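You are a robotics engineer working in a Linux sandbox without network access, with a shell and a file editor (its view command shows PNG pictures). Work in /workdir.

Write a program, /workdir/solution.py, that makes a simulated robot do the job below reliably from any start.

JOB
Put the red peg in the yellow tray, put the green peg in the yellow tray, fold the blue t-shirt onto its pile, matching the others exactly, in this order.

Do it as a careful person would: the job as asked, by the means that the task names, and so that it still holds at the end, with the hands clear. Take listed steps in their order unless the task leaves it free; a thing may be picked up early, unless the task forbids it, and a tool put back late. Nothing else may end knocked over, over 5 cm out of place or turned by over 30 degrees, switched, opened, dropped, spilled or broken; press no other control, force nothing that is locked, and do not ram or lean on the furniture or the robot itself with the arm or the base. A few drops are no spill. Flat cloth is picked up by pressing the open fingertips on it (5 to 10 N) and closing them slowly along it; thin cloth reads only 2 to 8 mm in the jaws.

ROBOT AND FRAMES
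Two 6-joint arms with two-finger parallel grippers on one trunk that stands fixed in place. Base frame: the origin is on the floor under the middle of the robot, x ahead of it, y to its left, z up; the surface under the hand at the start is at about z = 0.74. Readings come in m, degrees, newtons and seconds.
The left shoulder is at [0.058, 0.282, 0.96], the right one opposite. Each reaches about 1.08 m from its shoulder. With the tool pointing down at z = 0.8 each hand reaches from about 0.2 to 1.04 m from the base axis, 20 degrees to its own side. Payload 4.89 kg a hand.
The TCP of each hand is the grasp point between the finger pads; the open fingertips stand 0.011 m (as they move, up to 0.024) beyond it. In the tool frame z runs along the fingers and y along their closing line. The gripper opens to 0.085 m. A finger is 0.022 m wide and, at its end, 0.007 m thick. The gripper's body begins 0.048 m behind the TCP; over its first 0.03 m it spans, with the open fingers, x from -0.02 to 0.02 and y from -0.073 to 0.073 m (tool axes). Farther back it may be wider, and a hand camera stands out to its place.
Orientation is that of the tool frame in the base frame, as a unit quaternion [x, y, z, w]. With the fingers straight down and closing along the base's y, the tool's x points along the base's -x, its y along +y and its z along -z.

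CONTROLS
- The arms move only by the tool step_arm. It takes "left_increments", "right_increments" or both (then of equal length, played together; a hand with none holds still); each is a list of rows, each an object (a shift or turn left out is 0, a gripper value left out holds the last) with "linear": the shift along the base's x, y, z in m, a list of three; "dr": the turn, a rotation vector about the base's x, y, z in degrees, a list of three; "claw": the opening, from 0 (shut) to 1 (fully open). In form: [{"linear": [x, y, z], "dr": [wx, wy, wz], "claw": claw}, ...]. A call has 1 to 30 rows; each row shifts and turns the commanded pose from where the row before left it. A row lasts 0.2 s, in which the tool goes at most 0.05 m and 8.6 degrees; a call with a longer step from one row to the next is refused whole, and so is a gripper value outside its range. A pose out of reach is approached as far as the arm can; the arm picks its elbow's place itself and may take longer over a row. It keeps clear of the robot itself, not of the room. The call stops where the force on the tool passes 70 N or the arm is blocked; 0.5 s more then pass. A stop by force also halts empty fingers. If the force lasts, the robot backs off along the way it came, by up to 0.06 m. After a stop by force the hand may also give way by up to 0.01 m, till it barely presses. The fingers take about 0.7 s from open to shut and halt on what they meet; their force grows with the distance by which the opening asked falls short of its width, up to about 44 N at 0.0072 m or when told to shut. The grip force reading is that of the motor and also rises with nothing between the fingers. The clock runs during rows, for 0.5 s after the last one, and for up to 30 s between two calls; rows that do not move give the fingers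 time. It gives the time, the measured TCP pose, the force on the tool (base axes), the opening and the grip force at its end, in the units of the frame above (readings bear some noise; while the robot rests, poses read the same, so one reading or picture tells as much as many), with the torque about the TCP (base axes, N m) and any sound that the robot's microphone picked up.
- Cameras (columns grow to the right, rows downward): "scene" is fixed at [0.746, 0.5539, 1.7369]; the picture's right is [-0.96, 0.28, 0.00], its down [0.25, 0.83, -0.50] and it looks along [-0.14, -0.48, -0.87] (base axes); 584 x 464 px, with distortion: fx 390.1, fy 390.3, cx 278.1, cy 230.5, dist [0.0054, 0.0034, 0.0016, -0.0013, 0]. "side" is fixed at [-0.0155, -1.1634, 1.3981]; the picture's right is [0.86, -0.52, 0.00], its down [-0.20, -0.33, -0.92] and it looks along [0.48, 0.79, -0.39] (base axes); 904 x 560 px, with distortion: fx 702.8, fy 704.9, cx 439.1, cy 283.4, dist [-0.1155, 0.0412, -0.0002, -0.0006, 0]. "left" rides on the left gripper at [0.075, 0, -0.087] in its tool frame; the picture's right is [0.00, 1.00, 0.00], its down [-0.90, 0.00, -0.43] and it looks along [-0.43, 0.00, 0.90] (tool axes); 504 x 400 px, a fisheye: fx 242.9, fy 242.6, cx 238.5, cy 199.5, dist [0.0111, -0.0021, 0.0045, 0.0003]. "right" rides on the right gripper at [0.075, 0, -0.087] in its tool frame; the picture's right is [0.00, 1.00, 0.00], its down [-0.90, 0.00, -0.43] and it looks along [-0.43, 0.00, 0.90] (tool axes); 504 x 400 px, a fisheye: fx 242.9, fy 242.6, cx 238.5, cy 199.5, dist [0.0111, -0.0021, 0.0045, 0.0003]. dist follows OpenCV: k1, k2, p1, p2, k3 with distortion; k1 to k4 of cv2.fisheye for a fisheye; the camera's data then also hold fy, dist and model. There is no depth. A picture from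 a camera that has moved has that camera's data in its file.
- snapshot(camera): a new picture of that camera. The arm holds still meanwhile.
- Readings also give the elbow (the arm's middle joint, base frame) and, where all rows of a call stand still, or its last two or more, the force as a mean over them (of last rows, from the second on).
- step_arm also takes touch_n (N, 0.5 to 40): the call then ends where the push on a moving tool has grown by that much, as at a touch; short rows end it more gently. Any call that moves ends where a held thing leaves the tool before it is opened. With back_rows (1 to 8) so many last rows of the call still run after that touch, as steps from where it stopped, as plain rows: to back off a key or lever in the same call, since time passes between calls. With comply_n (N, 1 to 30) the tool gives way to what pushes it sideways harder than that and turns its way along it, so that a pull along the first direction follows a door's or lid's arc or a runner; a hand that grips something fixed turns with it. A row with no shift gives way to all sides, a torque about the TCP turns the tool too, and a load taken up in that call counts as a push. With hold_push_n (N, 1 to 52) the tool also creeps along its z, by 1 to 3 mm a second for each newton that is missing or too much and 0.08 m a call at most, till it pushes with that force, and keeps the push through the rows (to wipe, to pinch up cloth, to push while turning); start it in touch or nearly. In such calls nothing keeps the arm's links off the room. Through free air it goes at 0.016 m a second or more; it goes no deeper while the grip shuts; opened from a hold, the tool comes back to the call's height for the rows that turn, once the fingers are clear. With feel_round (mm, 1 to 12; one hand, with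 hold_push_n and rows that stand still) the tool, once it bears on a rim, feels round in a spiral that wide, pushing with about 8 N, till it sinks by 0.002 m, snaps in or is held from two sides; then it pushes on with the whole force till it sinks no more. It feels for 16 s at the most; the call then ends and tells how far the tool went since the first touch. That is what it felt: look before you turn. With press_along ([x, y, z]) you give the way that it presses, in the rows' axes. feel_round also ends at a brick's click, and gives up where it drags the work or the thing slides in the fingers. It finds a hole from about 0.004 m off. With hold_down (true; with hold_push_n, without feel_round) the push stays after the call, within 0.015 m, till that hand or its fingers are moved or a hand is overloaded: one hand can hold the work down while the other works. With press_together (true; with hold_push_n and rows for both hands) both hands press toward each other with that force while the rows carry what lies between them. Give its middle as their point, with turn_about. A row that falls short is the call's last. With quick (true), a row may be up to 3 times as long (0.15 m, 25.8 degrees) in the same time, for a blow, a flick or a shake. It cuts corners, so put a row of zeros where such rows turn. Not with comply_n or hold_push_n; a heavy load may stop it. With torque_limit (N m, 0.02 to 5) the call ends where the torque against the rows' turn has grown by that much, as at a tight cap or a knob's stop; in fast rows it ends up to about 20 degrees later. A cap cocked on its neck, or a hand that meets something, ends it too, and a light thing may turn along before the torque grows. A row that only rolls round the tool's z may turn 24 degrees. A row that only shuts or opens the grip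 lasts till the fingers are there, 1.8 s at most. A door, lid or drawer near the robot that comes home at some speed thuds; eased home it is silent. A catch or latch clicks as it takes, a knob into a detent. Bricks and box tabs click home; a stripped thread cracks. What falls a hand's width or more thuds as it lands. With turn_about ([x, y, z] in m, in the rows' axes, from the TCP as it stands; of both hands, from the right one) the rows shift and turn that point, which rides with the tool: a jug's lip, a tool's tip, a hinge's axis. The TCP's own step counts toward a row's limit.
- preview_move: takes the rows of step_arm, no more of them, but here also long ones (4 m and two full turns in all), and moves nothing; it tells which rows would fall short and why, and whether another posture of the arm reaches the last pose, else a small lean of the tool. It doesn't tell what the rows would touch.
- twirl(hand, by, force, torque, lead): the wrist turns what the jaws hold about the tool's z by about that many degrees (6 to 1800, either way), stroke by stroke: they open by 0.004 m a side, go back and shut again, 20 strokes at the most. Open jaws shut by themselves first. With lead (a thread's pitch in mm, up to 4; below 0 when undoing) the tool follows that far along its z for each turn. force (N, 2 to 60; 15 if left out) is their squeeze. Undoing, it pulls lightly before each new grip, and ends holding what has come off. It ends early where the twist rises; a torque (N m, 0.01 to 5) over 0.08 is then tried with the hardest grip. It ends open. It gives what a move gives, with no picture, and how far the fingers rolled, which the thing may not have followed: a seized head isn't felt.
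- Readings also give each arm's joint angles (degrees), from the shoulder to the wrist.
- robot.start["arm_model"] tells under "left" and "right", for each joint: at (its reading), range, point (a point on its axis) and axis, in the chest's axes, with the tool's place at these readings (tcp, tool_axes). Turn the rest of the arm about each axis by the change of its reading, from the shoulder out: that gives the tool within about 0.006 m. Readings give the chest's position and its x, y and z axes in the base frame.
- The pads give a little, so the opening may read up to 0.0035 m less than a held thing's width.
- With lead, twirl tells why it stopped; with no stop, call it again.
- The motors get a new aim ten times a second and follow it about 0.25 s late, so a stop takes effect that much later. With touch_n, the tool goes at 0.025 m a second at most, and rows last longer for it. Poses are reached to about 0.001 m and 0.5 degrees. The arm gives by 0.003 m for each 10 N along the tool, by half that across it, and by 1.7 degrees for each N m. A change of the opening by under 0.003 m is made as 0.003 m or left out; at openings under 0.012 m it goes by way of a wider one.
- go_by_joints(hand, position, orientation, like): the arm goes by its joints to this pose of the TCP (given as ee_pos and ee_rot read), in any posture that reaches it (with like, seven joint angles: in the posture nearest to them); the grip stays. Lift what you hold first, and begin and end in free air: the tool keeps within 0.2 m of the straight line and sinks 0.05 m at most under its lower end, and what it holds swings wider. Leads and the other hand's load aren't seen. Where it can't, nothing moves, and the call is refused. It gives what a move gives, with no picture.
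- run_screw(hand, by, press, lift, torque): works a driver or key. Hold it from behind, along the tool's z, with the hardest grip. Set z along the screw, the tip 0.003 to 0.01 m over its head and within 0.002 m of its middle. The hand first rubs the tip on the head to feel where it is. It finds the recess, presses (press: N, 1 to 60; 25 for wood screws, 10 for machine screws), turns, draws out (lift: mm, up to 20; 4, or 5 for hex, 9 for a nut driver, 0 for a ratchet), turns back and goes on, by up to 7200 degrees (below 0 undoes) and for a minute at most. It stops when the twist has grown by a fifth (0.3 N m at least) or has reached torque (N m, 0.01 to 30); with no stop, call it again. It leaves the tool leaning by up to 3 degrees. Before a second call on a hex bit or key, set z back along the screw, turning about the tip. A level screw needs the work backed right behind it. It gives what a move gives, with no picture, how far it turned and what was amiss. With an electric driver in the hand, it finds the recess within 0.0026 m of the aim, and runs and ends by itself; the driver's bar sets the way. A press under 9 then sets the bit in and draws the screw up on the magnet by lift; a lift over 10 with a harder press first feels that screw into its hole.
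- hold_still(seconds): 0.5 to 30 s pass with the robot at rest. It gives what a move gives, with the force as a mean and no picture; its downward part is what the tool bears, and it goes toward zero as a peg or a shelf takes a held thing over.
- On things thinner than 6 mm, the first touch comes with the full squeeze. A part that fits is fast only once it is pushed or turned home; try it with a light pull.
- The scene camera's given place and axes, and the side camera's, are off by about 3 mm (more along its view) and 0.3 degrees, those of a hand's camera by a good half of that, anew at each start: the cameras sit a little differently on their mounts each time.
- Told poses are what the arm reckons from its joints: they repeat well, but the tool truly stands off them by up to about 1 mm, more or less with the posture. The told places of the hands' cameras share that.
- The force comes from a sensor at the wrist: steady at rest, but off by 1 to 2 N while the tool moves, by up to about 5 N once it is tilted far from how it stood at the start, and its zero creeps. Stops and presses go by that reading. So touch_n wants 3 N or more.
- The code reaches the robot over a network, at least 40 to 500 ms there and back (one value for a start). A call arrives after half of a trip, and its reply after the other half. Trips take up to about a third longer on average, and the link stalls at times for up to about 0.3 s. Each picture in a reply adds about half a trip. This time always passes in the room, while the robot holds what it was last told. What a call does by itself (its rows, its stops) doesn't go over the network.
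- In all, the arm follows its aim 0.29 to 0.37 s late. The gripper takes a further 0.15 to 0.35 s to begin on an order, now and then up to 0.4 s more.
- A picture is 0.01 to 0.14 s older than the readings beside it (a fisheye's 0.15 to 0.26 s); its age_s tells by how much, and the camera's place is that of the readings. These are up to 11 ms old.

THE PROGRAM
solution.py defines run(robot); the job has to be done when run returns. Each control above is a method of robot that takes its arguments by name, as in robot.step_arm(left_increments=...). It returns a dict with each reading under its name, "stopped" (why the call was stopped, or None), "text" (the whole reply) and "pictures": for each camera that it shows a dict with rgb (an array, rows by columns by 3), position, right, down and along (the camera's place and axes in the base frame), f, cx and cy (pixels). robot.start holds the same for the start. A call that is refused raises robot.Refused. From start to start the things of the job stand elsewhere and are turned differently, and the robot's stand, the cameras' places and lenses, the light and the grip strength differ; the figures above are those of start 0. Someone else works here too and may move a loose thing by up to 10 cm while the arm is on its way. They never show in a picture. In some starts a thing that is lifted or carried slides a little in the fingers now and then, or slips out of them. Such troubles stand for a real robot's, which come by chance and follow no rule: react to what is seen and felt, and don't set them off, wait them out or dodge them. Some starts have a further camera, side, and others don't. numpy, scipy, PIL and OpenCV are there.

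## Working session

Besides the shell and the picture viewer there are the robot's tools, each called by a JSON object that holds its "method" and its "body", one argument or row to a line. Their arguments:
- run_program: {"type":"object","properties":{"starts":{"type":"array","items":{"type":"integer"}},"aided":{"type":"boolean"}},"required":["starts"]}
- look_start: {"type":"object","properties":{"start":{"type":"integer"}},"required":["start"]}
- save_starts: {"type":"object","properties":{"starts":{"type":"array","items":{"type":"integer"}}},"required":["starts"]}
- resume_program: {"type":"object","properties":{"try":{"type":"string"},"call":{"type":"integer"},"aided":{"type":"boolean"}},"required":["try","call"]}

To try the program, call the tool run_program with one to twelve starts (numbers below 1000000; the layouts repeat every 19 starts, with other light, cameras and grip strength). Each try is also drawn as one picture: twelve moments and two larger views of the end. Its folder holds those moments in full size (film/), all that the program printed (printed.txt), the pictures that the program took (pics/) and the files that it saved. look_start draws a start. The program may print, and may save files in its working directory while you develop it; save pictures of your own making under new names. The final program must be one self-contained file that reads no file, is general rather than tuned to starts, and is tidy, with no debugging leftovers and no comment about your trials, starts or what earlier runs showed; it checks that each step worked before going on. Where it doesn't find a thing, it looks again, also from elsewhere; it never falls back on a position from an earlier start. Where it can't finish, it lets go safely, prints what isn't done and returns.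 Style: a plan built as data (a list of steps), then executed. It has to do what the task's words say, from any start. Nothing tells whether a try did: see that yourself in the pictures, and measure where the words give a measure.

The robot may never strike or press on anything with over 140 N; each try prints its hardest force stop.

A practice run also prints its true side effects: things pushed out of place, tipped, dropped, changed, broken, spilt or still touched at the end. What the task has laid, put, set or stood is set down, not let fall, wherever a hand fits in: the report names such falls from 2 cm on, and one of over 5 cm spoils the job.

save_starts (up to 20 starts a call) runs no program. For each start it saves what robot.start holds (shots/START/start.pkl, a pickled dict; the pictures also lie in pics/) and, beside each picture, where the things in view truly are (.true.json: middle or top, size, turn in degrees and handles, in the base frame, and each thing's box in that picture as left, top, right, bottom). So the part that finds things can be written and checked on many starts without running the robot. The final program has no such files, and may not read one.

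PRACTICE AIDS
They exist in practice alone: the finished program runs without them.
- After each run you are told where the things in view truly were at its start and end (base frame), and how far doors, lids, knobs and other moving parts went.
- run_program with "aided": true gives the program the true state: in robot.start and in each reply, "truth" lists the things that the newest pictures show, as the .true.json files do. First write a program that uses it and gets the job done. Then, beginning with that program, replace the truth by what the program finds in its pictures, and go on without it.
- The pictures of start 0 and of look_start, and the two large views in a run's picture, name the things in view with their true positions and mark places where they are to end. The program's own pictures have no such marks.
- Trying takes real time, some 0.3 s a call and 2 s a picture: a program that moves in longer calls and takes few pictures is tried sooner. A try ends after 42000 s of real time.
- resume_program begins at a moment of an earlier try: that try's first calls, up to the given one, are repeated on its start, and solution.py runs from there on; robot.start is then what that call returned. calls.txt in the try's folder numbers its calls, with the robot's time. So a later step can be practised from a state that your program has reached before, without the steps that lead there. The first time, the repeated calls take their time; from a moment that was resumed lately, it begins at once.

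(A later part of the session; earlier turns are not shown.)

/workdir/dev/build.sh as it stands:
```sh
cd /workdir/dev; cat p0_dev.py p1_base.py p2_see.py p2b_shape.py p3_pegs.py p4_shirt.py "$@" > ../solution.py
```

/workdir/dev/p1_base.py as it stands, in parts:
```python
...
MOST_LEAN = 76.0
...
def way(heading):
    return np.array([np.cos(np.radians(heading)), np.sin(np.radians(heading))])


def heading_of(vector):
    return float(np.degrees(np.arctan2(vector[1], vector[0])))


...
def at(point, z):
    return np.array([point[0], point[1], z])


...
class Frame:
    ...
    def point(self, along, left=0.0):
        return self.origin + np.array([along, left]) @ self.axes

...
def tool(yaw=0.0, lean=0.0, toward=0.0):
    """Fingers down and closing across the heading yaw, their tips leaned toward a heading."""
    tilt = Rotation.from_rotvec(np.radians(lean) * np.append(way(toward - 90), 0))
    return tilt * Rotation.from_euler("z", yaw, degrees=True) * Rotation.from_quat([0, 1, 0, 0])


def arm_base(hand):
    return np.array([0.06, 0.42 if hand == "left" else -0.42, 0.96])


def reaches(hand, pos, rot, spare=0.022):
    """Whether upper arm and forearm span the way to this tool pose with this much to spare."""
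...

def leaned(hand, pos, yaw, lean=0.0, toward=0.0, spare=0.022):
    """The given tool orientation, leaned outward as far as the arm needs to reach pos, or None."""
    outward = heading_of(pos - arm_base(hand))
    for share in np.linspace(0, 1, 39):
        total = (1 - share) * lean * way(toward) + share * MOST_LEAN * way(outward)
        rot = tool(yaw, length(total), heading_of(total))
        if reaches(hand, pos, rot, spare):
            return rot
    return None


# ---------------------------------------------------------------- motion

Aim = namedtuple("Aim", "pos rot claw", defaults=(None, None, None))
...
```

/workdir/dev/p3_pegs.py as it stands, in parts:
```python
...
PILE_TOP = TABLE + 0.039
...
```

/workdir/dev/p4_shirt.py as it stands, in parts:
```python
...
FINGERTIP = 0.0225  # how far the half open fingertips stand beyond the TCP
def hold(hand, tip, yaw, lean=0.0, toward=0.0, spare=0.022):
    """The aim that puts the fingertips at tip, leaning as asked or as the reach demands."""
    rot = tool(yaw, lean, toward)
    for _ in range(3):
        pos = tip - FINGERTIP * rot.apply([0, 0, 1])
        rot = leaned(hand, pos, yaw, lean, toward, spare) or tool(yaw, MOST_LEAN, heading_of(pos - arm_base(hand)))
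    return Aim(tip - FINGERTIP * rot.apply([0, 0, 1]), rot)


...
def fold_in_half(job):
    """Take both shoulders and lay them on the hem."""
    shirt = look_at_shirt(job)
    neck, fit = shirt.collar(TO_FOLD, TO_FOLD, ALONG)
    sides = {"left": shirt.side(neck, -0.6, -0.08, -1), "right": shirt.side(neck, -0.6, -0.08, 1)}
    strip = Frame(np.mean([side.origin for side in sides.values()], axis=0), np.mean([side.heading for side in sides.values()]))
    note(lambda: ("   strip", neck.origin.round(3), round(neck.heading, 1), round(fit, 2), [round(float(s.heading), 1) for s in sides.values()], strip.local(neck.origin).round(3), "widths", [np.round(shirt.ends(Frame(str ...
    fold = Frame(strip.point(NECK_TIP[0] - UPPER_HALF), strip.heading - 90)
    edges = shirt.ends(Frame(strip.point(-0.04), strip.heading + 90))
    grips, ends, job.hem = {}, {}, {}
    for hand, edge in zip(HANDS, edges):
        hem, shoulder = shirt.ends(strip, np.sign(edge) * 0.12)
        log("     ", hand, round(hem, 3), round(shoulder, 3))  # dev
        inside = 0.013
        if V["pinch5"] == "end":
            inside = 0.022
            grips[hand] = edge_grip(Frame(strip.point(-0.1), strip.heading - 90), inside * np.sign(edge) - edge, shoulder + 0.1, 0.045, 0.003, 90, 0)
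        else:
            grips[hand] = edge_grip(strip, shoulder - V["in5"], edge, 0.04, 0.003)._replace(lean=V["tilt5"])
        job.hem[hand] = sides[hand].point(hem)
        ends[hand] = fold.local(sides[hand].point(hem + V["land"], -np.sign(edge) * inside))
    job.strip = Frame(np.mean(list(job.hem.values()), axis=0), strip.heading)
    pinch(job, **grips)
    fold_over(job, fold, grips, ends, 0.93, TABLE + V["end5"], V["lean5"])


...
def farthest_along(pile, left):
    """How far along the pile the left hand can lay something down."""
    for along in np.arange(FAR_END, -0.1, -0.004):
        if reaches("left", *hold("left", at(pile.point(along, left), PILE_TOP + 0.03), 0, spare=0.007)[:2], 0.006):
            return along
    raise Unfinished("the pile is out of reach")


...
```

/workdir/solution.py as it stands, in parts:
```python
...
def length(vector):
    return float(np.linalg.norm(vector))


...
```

```bash
cd /workdir; sed -i 's/at(pile.point(along, left), PILE_TOP + 0.03), 0, spare=0.007)\[:2\], 0.006)/at(pile.point(along, left), PILE_TOP + 0.018), 0, spare=0.007)[:2], 0.006)/; s/inside = 0.022/inside = 0.019/' dev/p4_shirt.py; sh dev/build.sh e8.py; rm -f tmp/log.txt; python3 dev/dry.py 14 2; grep -n "held" tmp/log.txt
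```

```text
start 14
  call 44 fold_in_half pinch 856  clear 0.037 (3, 6)
  call 46 fold_in_half carry 799  clear 0.040 (5, 6)
  call 60 lay_on_pile carry 908  left use 1.01 [ 44.  61.   0. 105.  81.  49.] [ 56. 104.  23. 179.  90.  59.]
  call 63 lay_on_pile release 911  left use 1.01 [ 43.  81.   0. 179.  80.  53.] [ 44. 104.  43. 200.  81.  53.]
  t 128.3
start 2
  call 44 fold_in_half pinch 856  clear 0.016 (5, 6)
  call 45 fold_in_half pinch 856  clear 0.030 (3, 6)
  call 46 fold_in_half carry 799  clear 0.032 (5, 6)
  t 115.7
71:   held {'left': array([0.236, 0.123]), 'right': array([ 0.26482122, -0.123     ])}
176:   held {'left': array([0.26517878, 0.123     ]), 'right': array([ 0.26482122, -0.123     ])}
```

```bash
cd /workdir; python3 - <<'E'
s=open('dev/p1_base.py').read()
s=s.replace('''def leaned(hand, pos, yaw, lean=0.0, toward=0.0, spare=0.022):
    """The given tool orientation, leaned outward as far as the arm needs to reach pos, or None."""
    outward = heading_of(pos - arm_base(hand))''','''def leaned(hand, pos, yaw, lean=0.0, toward=0.0, spare=0.022, beyond=0.0):
    """The given tool orientation, leaned outward as far as the arm needs to bring a point this far
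    beyond the TCP to pos, or None."""
    outward = heading_of(pos - arm_base(hand))''')
s=s.replace("        if reaches(hand, pos, rot, spare):\n            return rot","        if reaches(hand, pos - beyond * rot.apply([0, 0, 1]), rot, spare):\n            return rot")
open('dev/p1_base.py','w').write(s)
s=open('dev/p4_shirt.py').read()
a=s.index("    rot = tool(yaw, lean, toward)\n    for _ in range(3):"); b=s.index("    return Aim(tip - FINGERTIP")
s=s[:a]+'''    rot = leaned(hand, tip, yaw, lean, toward, spare, FINGERTIP) or tool(yaw, MOST_LEAN, heading_of(tip - arm_base(hand)))
'''+s[b:]
s=s.replace('''if reaches("left", *hold("left", at(pile.point(along, left), PILE_TOP + 0.018), 0, spare=0.007)[:2], 0.006):''','''if leaned("left", at(pile.point(along, left), PILE_TOP + 0.018), 0, spare=0.007, beyond=FINGERTIP):''')
open('dev/p4_shirt.py','w').write(s)
E
sh dev/build.sh e8.py; rm -f tmp/log.txt; python3 dev/dry.py 14 2 10 11 8 9; grep -n "held" tmp/log.txt
```

```text
start 14
  call 44 fold_in_half pinch 854  clear 0.037 (3, 6)
  call 46 fold_in_half carry 797  clear 0.040 (5, 6)
  call 60 lay_on_pile carry 906  left use 1.01 [ 44.  61.   0. 105.  81.  49.] [ 56. 104.  23. 179.  90.  59.]
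  call 63 lay_on_pile release 909  left use 1.01 [ 43.  81.   0. 179.  80.  52.] [ 44. 104.  43. 200.  81.  53.]
  t 128.3
start 2
  call 44 fold_in_half pinch 854  clear 0.016 (5, 6)
  call 45 fold_in_half pinch 854  clear 0.030 (3, 6)
  call 46 fold_in_half carry 797  clear 0.032 (5, 6)
  t 115.7
start 10
  call 46 fold_in_half carry 797  clear 0.040 (5, 6)
  t 135.7
start 11
  call 46 fold_in_half carry 797  clear 0.040 (5, 6)
  call 57 lay_on_pile carry 903  clear 0.035 (5, 2)
  t 144.7
start 8
  call 46 fold_in_half carry 797  clear 0.040 (5, 6)
  t 134.3
start 9
  t 114.3
71:   held {'left': array([0.236, 0.123]), 'right': array([ 0.26482122, -0.123     ])}
176:   held {'left': array([0.26517878, 0.123     ]), 'right': array([ 0.26482122, -0.123     ])}
271:   held {'left': array([0.26517878, 0.123     ]), 'right': array([ 0.26482122, -0.123     ])}
383:   held {'left': array([0.26517878, 0.123     ]), 'right': array([ 0.26482122, -0.123     ])}
499:   held {'left': array([0.26517878, 0.123     ]), 'right': array([ 0.26482122, -0.123     ])}
608:   held {'left': array([0.26517878, 0.123     ]), 'right': array([ 0.26482122, -0.123     ])}
```

```bash
cd /workdir; cat > /tmp/r.py <<'E'
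import os; src=open('/workdir/solution.py').read(); os.chdir('/workdir/tmp'); G={}; exec(src,G); globals().update(G); K={'np':np}; exec(open('/workdir/dev/kin.py').read(),K)
tip=np.array([.718,-.451,.799]); out=heading_of(tip-arm_base('left')); print(out, length((tip-arm_base('left'))[:2]))
for dh in (-30,-20,-10,0,10,20,30):
    print(dh,[round(K['joints']('left',tip-FINGERTIP*tool(0,l,out+dh).apply([0,0,1]),tool(0,l,out+dh))[1],3) for l in range(50,91,5)])
E
python3 /tmp/r.py; grep -n "lay_on_pile" tmp/log.txt | head -12 | cut -c1-200; grep -n "def farthest_along" -A8 solution.py
```

```text
-52.93064918204364 1.0916066141243372
-30 [np.float64(1.025), np.float64(1.021), np.float64(1.02), np.float64(1.024), np.float64(1.032), np.float64(1.044), np.float64(1.061), np.float64(1.08), np.float64(1.103)]
-20 [np.float64(1.01), np.float64(1.005), np.float64(1.004), np.float64(1.006), np.float64(1.013), np.float64(1.023), np.float64(1.037), np.float64(1.054), np.float64(1.073)]
-10 [np.float64(1.002), np.float64(0.996), np.float64(0.994), np.float64(0.995), np.float64(1.0), np.float64(1.009), np.float64(1.021), np.float64(1.037), np.float64(1.055)]
0 [np.float64(1.0), np.float64(0.994), np.float64(0.991), np.float64(0.992), np.float64(0.997), np.float64(1.005), np.float64(1.017), np.float64(1.031), np.float64(1.049)]
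10 [np.float64(1.005), np.float64(0.999), np.float64(0.997), np.float64(0.998), np.float64(1.003), np.float64(1.012), np.float64(1.023), np.float64(1.038), np.float64(1.055)]
20 [np.float64(1.017), np.float64(1.012), np.float64(1.011), np.float64(1.013), np.float64(1.019), np.float64(1.028), np.float64(1.04), np.float64(1.056), np.float64(1.073)]
30 [np.float64(1.035), np.float64(1.032), np.float64(1.032), np.float64(1.036), np.float64(1.043), np.float64(1.054), np.float64(1.067), np.float64(1.084), np.float64(1.103)]
65:STAGE lay_on_pile
66:49 [overview<look_at_shirt<lay_on_pile] t=84.9 rows=15 wall=0 stop=None | l [0.6, 0.3, 1.33] Fz 0.0 w 0.0853 ff 0.1 | r [0.6, -0.28, 1.33] Fz 0.0 w 0.0853 ff 0.2
73:53 [pinch<lay_on_pile] t=89.3 rows=16 wall=0 stop=None | l [0.728, -0.188, 0.806] Fz 0.0 w 0.0853 ff 0.1 | r [0.482, -0.219, 0.805] Fz 0.0 w 0.0853 ff 0.2
74:54 [pinch<lay_on_pile] t=90.8 rows=4 wall=0 stop=None | l [0.728, -0.188, 0.766] Fz 0.0 w 0.0853 ff 0.1 | r [0.482, -0.219, 0.765] Fz 0.0 w 0.0853 ff 0.2
76:56 [carry<lay_on_pile] t=93.4 rows=9 wall=0 stop=None | l [0.728, -0.055, 1.099] Fz 0.0 w 0.0853 ff 0.1 | r [0.482, -0.055, 1.127] Fz 0.0 w 0.0853 ff 0.2
77:57 [carry<lay_on_pile] t=97.1 rows=15 wall=0 stop=None | l [0.464, -0.451, 1.08] Fz 0.0 w 0.0853 ff 0.1 | r [0.476, -0.706, 1.111] Fz 0.0 w 0.0853 ff 0.2
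80:60 [carry<lay_on_pile] t=101.3 rows=16 wall=0 stop=None | l [0.706, -0.434, 0.804] Fz 0.0 w 0.0853 ff 0.1 | r [0.75, -0.696, 0.821] Fz 0.0 w 0.0853 ff 0.2
83:63 [release<lay_on_pile] t=102.9 rows=3 wall=0 stop=None | l [0.673, -0.391, 0.848] Fz 0.0 w 0.0853 ff 0.1 | r [0.723, -0.689, 0.89] Fz 0.0 w 0.0853 ff 0.2
170:STAGE lay_on_pile
171:127 [overview<look_at_shirt<lay_on_pile] t=85.9 rows=15 wall=0 stop=None | l [0.6, 0.3, 1.33] Fz 0.0 w 0.0852 ff 0.1 | r [0.6, -0.28, 1.33] Fz 0.0 w 0.0852 ff 0.1
178:131 [pinch<lay_on_pile] t=90.3 rows=16 wall=0 stop=None | l [0.678, -0.218, 0.805] Fz 0.0 w 0.0852 ff 0.1 | r [0.432, -0.219, 0.805] Fz 0.0 w 0.0852 ff 0.1
179:132 [pinch<lay_on_pile] t=91.8 rows=4 wall=0 stop=None | l [0.678, -0.218, 0.765] Fz 0.0 w 0.0852 ff 0.1 | r [0.432, -0.219, 0.765] Fz 0.0 w 0.0852 ff 0.1
863:def farthest_along(pile, left):
864-    """How far along the pile the left hand can lay something down."""
865-    for along in np.arange(FAR_END, -0.1, -0.004):
866-        if leaned("left", at(pile.point(along, left), PILE_TOP + 0.018), 0, spare=0.007, beyond=FINGERTIP):
867-            return along
868-    raise Unfinished("the pile is out of reach")
869-
870-
871-def lay_on_pile(job):
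```

```bash
cd /workdir; python3 - <<'E'
s=open('dev/p1_base.py').read()
a=s.index("def leaned("); b=s.index("# ---------------------------------------------------------------- motion")
s=s[:a]+'''def longest_lean(hand, pos):
    """The lean, and the heading of it, with which the hand reaches farthest toward pos."""
    offset = pos - arm_base(hand)
    return min(70 + heading_of((length(offset[:2]), offset[2])), MOST_LEAN), heading_of(offset)


def leaned(hand, pos, yaw, lean=0.0, toward=0.0, spare=0.022, beyond=0.0):
    """The given tool orientation, leaned outward as far as the arm needs to bring a point this far
    beyond the TCP to pos, or None."""
    most, outward = longest_lean(hand, pos)
    for share in np.linspace(0, 1, 39):
        total = (1 - share) * lean * way(toward) + share * most * way(outward)
        rot = tool(yaw, length(total), heading_of(total))
        if reaches(hand, pos - beyond * rot.apply([0, 0, 1]), rot, spare):
            return rot
    return None


'''+s[b:]
open('dev/p1_base.py','w').write(s)
s=open('dev/p4_shirt.py').read()
s=s.replace("tool(yaw, MOST_LEAN, heading_of(tip - arm_base(hand)))","tool(yaw, *longest_lean(hand, tip))")
open('dev/p4_shirt.py','w').write(s)
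E
sh dev/build.sh e8.py; rm -f tmp/log.txt; python3 dev/dry.py 14 2 10 11 8 9; grep -n "held" tmp/log.txt | head -1
```

```text
start 14
  call 44 fold_in_half pinch 860  clear 0.037 (3, 6)
  call 46 fold_in_half carry 803  clear 0.040 (5, 6)
  t 127.9
start 2
  call 44 fold_in_half pinch 860  clear 0.016 (5, 6)
  call 45 fold_in_half pinch 860  clear 0.030 (3, 6)
  call 46 fold_in_half carry 803  clear 0.032 (5, 6)
  t 115.7
start 10
  call 46 fold_in_half carry 803  clear 0.040 (5, 6)
  t 135.7
start 11
  call 46 fold_in_half carry 803  clear 0.040 (5, 6)
  call 57 lay_on_pile carry 909  clear 0.035 (5, 2)
  t 144.7
start 8
  call 46 fold_in_half carry 803  clear 0.040 (5, 6)
  t 134.3
start 9
  t 114.3
71:   held {'left': array([0.236, 0.123]), 'right': array([ 0.26482122, -0.123     ])}
```

{"method": "run_program", "body": {
  "starts": [10,11,8,2,9,14],
  "aided": true
}}

```text
start 10: the program ran to its end; ended at 285 s after 142 calls; force stops 0; side effects: none; picture: runs/013_start10/film.png
truly, at the start (base frame, m): red peg middle [0.671, 0.507, 0.748], turned 14.0 degrees; peg tray top [0.83, -0.44, 0.744], turned -90.0 degrees; green peg middle [0.694, 0.271, 0.748], turned -95.0 degrees; blue t-shirt middle [0.551, -0.007, 0.749], its own corners (two of the hem, then the upper outer ends) [[0.577, -0.03, 0.767], [0.537, 0.088, 0.75], [0.601, -0.115, 0.771], [0.573, 0.315, 0.741]], the middle of its top edge [0.709, -0.045, 0.742], 44% lying open; folded blue t-shirt middle [0.57, -0.424, 0.769], turned -88.0 degrees; folded blue t-shirt middle [0.588, -0.43, 0.749], turned -91.0 degrees
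truly, at the end (base frame, m): red peg middle [0.828, -0.464, 0.752], turned 1.0 degrees; peg tray top [0.83, -0.44, 0.744], turned -90.0 degrees; green peg middle [0.826, -0.416, 0.752], turned -179.0 degrees; blue t-shirt middle [0.583, -0.441, 0.796], its own corners (two of the hem, then the upper outer ends) [[0.398, -0.441, 0.781], [0.663, -0.518, 0.783], [0.552, -0.493, 0.78], [0.548, -0.377, 0.78]], the middle of its top edge [0.737, -0.416, 0.782], 29% lying open; folded blue t-shirt middle [0.57, -0.424, 0.769], turned -88.0 degrees; folded blue t-shirt middle [0.588, -0.43, 0.749], turned -91.0 degrees; yellow tray middle [0.83, -0.44, 0.755], turned -90.0 degrees

start 11: the program ran to its end; ended at 321 s after 135 calls; force stops 0; side effects: none; picture: runs/013_start11/film.png
truly, at the start (base frame, m): red peg middle [0.466, 0.327, 0.748], turned 95.0 degrees; peg tray top [0.78, -0.49, 0.744], turned -90.0 degrees; green peg middle [0.744, 0.33, 0.748], turned 52.0 degrees; blue t-shirt middle [0.568, -0.033, 0.749], its own corners (two of the hem, then the upper outer ends) [[0.589, -0.06, 0.767], [0.571, 0.063, 0.75], [0.598, -0.147, 0.771], [0.646, 0.28, 0.741]], the middle of its top edge [0.717, -0.098, 0.742], 43% lying open; yellow tray middle [0.78, -0.49, 0.755], turned -90.0 degrees; folded blue t-shirt middle [0.513, -0.527, 0.769], turned -89.0 degrees; folded blue t-shirt middle [0.531, -0.534, 0.749], turned -92.0 degrees
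truly, at the end (base frame, m): red peg middle [0.779, -0.516, 0.752], turned -178.0 degrees; peg tray top [0.78, -0.49, 0.744], turned -90.0 degrees; green peg middle [0.778, -0.467, 0.752], turned -1.0 degrees; blue t-shirt middle [0.656, -0.555, 0.794], its own corners (two of the hem, then the upper outer ends) [[0.445, -0.488, 0.812], [0.583, -0.673, 0.758], [0.7, -0.564, 0.78], [0.567, -0.501, 0.78]], the middle of its top edge [0.711, -0.547, 0.743], 25% lying open; folded blue t-shirt middle [0.513, -0.527, 0.769], turned -89.0 degrees; folded blue t-shirt middle [0.531, -0.534, 0.749], turned -92.0 degrees; yellow tray middle [0.78, -0.49, 0.755], turned -90.0 degrees

start 8: the program ran to its end; ended at 286 s after 143 calls; force stops 1, the hardest at 71 N; side effects: none; picture: runs/013_start8/film.png
truly, at the start (base frame, m): red peg middle [0.882, 0.234, 0.748], turned -48.0 degrees; peg tray top [0.83, -0.54, 0.744], turned -90.0 degrees; green peg middle [0.742, 0.202, 0.748], turned -61.0 degrees; blue t-shirt middle [0.569, -0.093, 0.749], its own corners (two of the hem, then the upper outer ends) [[0.593, -0.117, 0.767], [0.56, 0.003, 0.75], [0.614, -0.202, 0.771], [0.606, 0.228, 0.741]], the middle of its top edge [0.725, -0.138, 0.742], 44% lying open; folded blue t-shirt middle [0.564, -0.543, 0.769], turned -86.0 degrees; folded blue t-shirt middle [0.581, -0.546, 0.749], turned -89.0 degrees; yellow tray middle [0.83, -0.54, 0.755], turned -90.0 degrees
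truly, at the end (base frame, m): red peg middle [0.827, -0.561, 0.752], turned 2.0 degrees; peg tray top [0.83, -0.54, 0.744], turned -90.0 degrees; green peg middle [0.826, -0.515, 0.752], turned 1.0 degrees; blue t-shirt middle [0.517, -0.489, 0.784], its own corners (two of the hem, then the upper outer ends) [[0.589, -0.325, 0.75], [0.423, -0.392, 0.753], [0.548, -0.557, 0.78], [0.556, -0.52, 0.78]], the middle of its top edge [0.752, -0.52, 0.779], 35% lying open; folded blue t-shirt middle [0.564, -0.543, 0.769], turned -86.0 degrees; folded blue t-shirt middle [0.581, -0.546, 0.749], turned -89.0 degrees; yellow tray middle [0.83, -0.54, 0.755], turned -90.0 degrees

start 2: the program ran to its end; ended at 120 s after 65 calls; force stops 0; side effects: shop shirt is still touched; picture: runs/013_start2/film.png
truly, at the start (base frame, m): red peg middle [0.622, 0.29, 0.748], turned -162.0 degrees; peg tray top [0.83, -0.54, 0.744], turned -90.0 degrees; green peg middle [0.883, 0.214, 0.748], turned -105.0 degrees; blue t-shirt middle [0.601, -0.088, 0.749], its own corners (two of the hem, then the upper outer ends) [[0.623, -0.114, 0.767], [0.602, 0.009, 0.75], [0.634, -0.201, 0.771], [0.672, 0.227, 0.741]], the middle of its top edge [0.751, -0.149, 0.742], 43% lying open; folded blue t-shirt middle [0.56, -0.574, 0.769], turned -86.0 degrees; folded blue t-shirt middle [0.576, -0.578, 0.749], turned -89.0 degrees; yellow tray middle [0.83, -0.54, 0.755], turned -90.0 degrees
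truly, at the end (base frame, m): red peg middle [0.829, -0.566, 0.752], turned -180.0 degrees; peg tray top [0.83, -0.54, 0.744], turned -90.0 degrees; green peg middle [0.827, -0.514, 0.752], turned -179.0 degrees; blue t-shirt middle [0.982, 0.34, 0.913], its own corners (two of the hem, then the upper outer ends) [[1.022, 0.521, 0.808], [1.004, 0.315, 0.741], [0.967, 0.19, 0.763], [0.961, 0.324, 1.29]], the middle of its top edge [0.983, 0.281, 0.915], 14% lying open
Unfinished('the arms did not get where they had to')

start 9: the program ran to its end; ended at 251 s after 119 calls; force stops 0; side effects: none; picture: runs/013_start9/film.png
truly, at the start (base frame, m): red peg middle [0.679, 0.383, 0.748], turned 59.0 degrees; peg tray top [0.83, -0.49, 0.744], turned -90.0 degrees; green peg middle [0.528, 0.368, 0.748], turned 20.0 degrees; blue t-shirt middle [0.555, -0.041, 0.749], its own corners (two of the hem, then the upper outer ends) [[0.582, -0.063, 0.767], [0.537, 0.054, 0.75], [0.61, -0.146, 0.771], [0.562, 0.282, 0.741]], the middle of its top edge [0.715, -0.071, 0.742], 44% lying open; folded blue t-shirt middle [0.56, -0.519, 0.769], turned -87.0 degrees; folded blue t-shirt middle [0.577, -0.522, 0.749], turned -89.0 degrees; yellow tray middle [0.83, -0.49, 0.755], turned -90.0 degrees
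truly, at the end (base frame, m): red peg middle [0.828, -0.514, 0.752], turned 0.0 degrees; peg tray top [0.83, -0.49, 0.744], turned -90.0 degrees; green peg middle [0.828, -0.47, 0.752], turned -1.0 degrees; blue t-shirt middle [0.537, -0.537, 0.793], its own corners (two of the hem, then the upper outer ends) [[0.367, -0.57, 0.741], [0.633, -0.66, 0.769], [0.525, -0.582, 0.78], [0.508, -0.395, 0.783]], the middle of its top edge [0.685, -0.511, 0.801], 31% lying open; folded blue t-shirt middle [0.56, -0.519, 0.769], turned -87.0 degrees; folded blue t-shirt middle [0.577, -0.522, 0.749], turned -89.0 degrees; yellow tray middle [0.83, -0.49, 0.755], turned -90.0 degrees

start 14: the program ran to its end; ended at 285 s after 159 calls; force stops 0; side effects: none; picture: runs/013_start14/film.png
truly, at the start (base frame, m): red peg middle [0.818, 0.352, 0.748], turned -67.0 degrees; peg tray top [0.93, -0.59, 0.744], turned -90.0 degrees; green peg middle [0.791, 0.211, 0.748], turned 152.0 degrees; blue t-shirt middle [0.671, -0.157, 0.749], its own corners (two of the hem, then the upper outer ends) [[0.697, -0.18, 0.767], [0.657, -0.062, 0.75], [0.721, -0.264, 0.771], [0.693, 0.165, 0.741]], the middle of its top edge [0.829, -0.195, 0.742], 44% lying open; folded blue t-shirt middle [0.664, -0.576, 0.769], turned -88.0 degrees; folded blue t-shirt middle [0.682, -0.582, 0.749], turned -91.0 degrees
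truly, at the end (base frame, m): red peg middle [0.932, -0.617, 0.752], turned -3.0 degrees; peg tray top [0.93, -0.59, 0.744], turned -90.0 degrees; green peg middle [0.93, -0.567, 0.752], turned -178.0 degrees; blue t-shirt middle [0.722, -0.595, 0.797], its own corners (two of the hem, then the upper outer ends) [[0.484, -0.592, 0.742], [0.733, -0.682, 0.78], [0.796, -0.558, 0.79], [0.754, -0.573, 0.794]], the middle of its top edge [0.857, -0.567, 0.752], 28% lying open; folded blue t-shirt middle [0.664, -0.576, 0.769], turned -88.0 degrees; folded blue t-shirt middle [0.682, -0.582, 0.749], turned -91.0 degrees; yellow tray middle [0.93, -0.59, 0.755], turned -90.0 degrees
```

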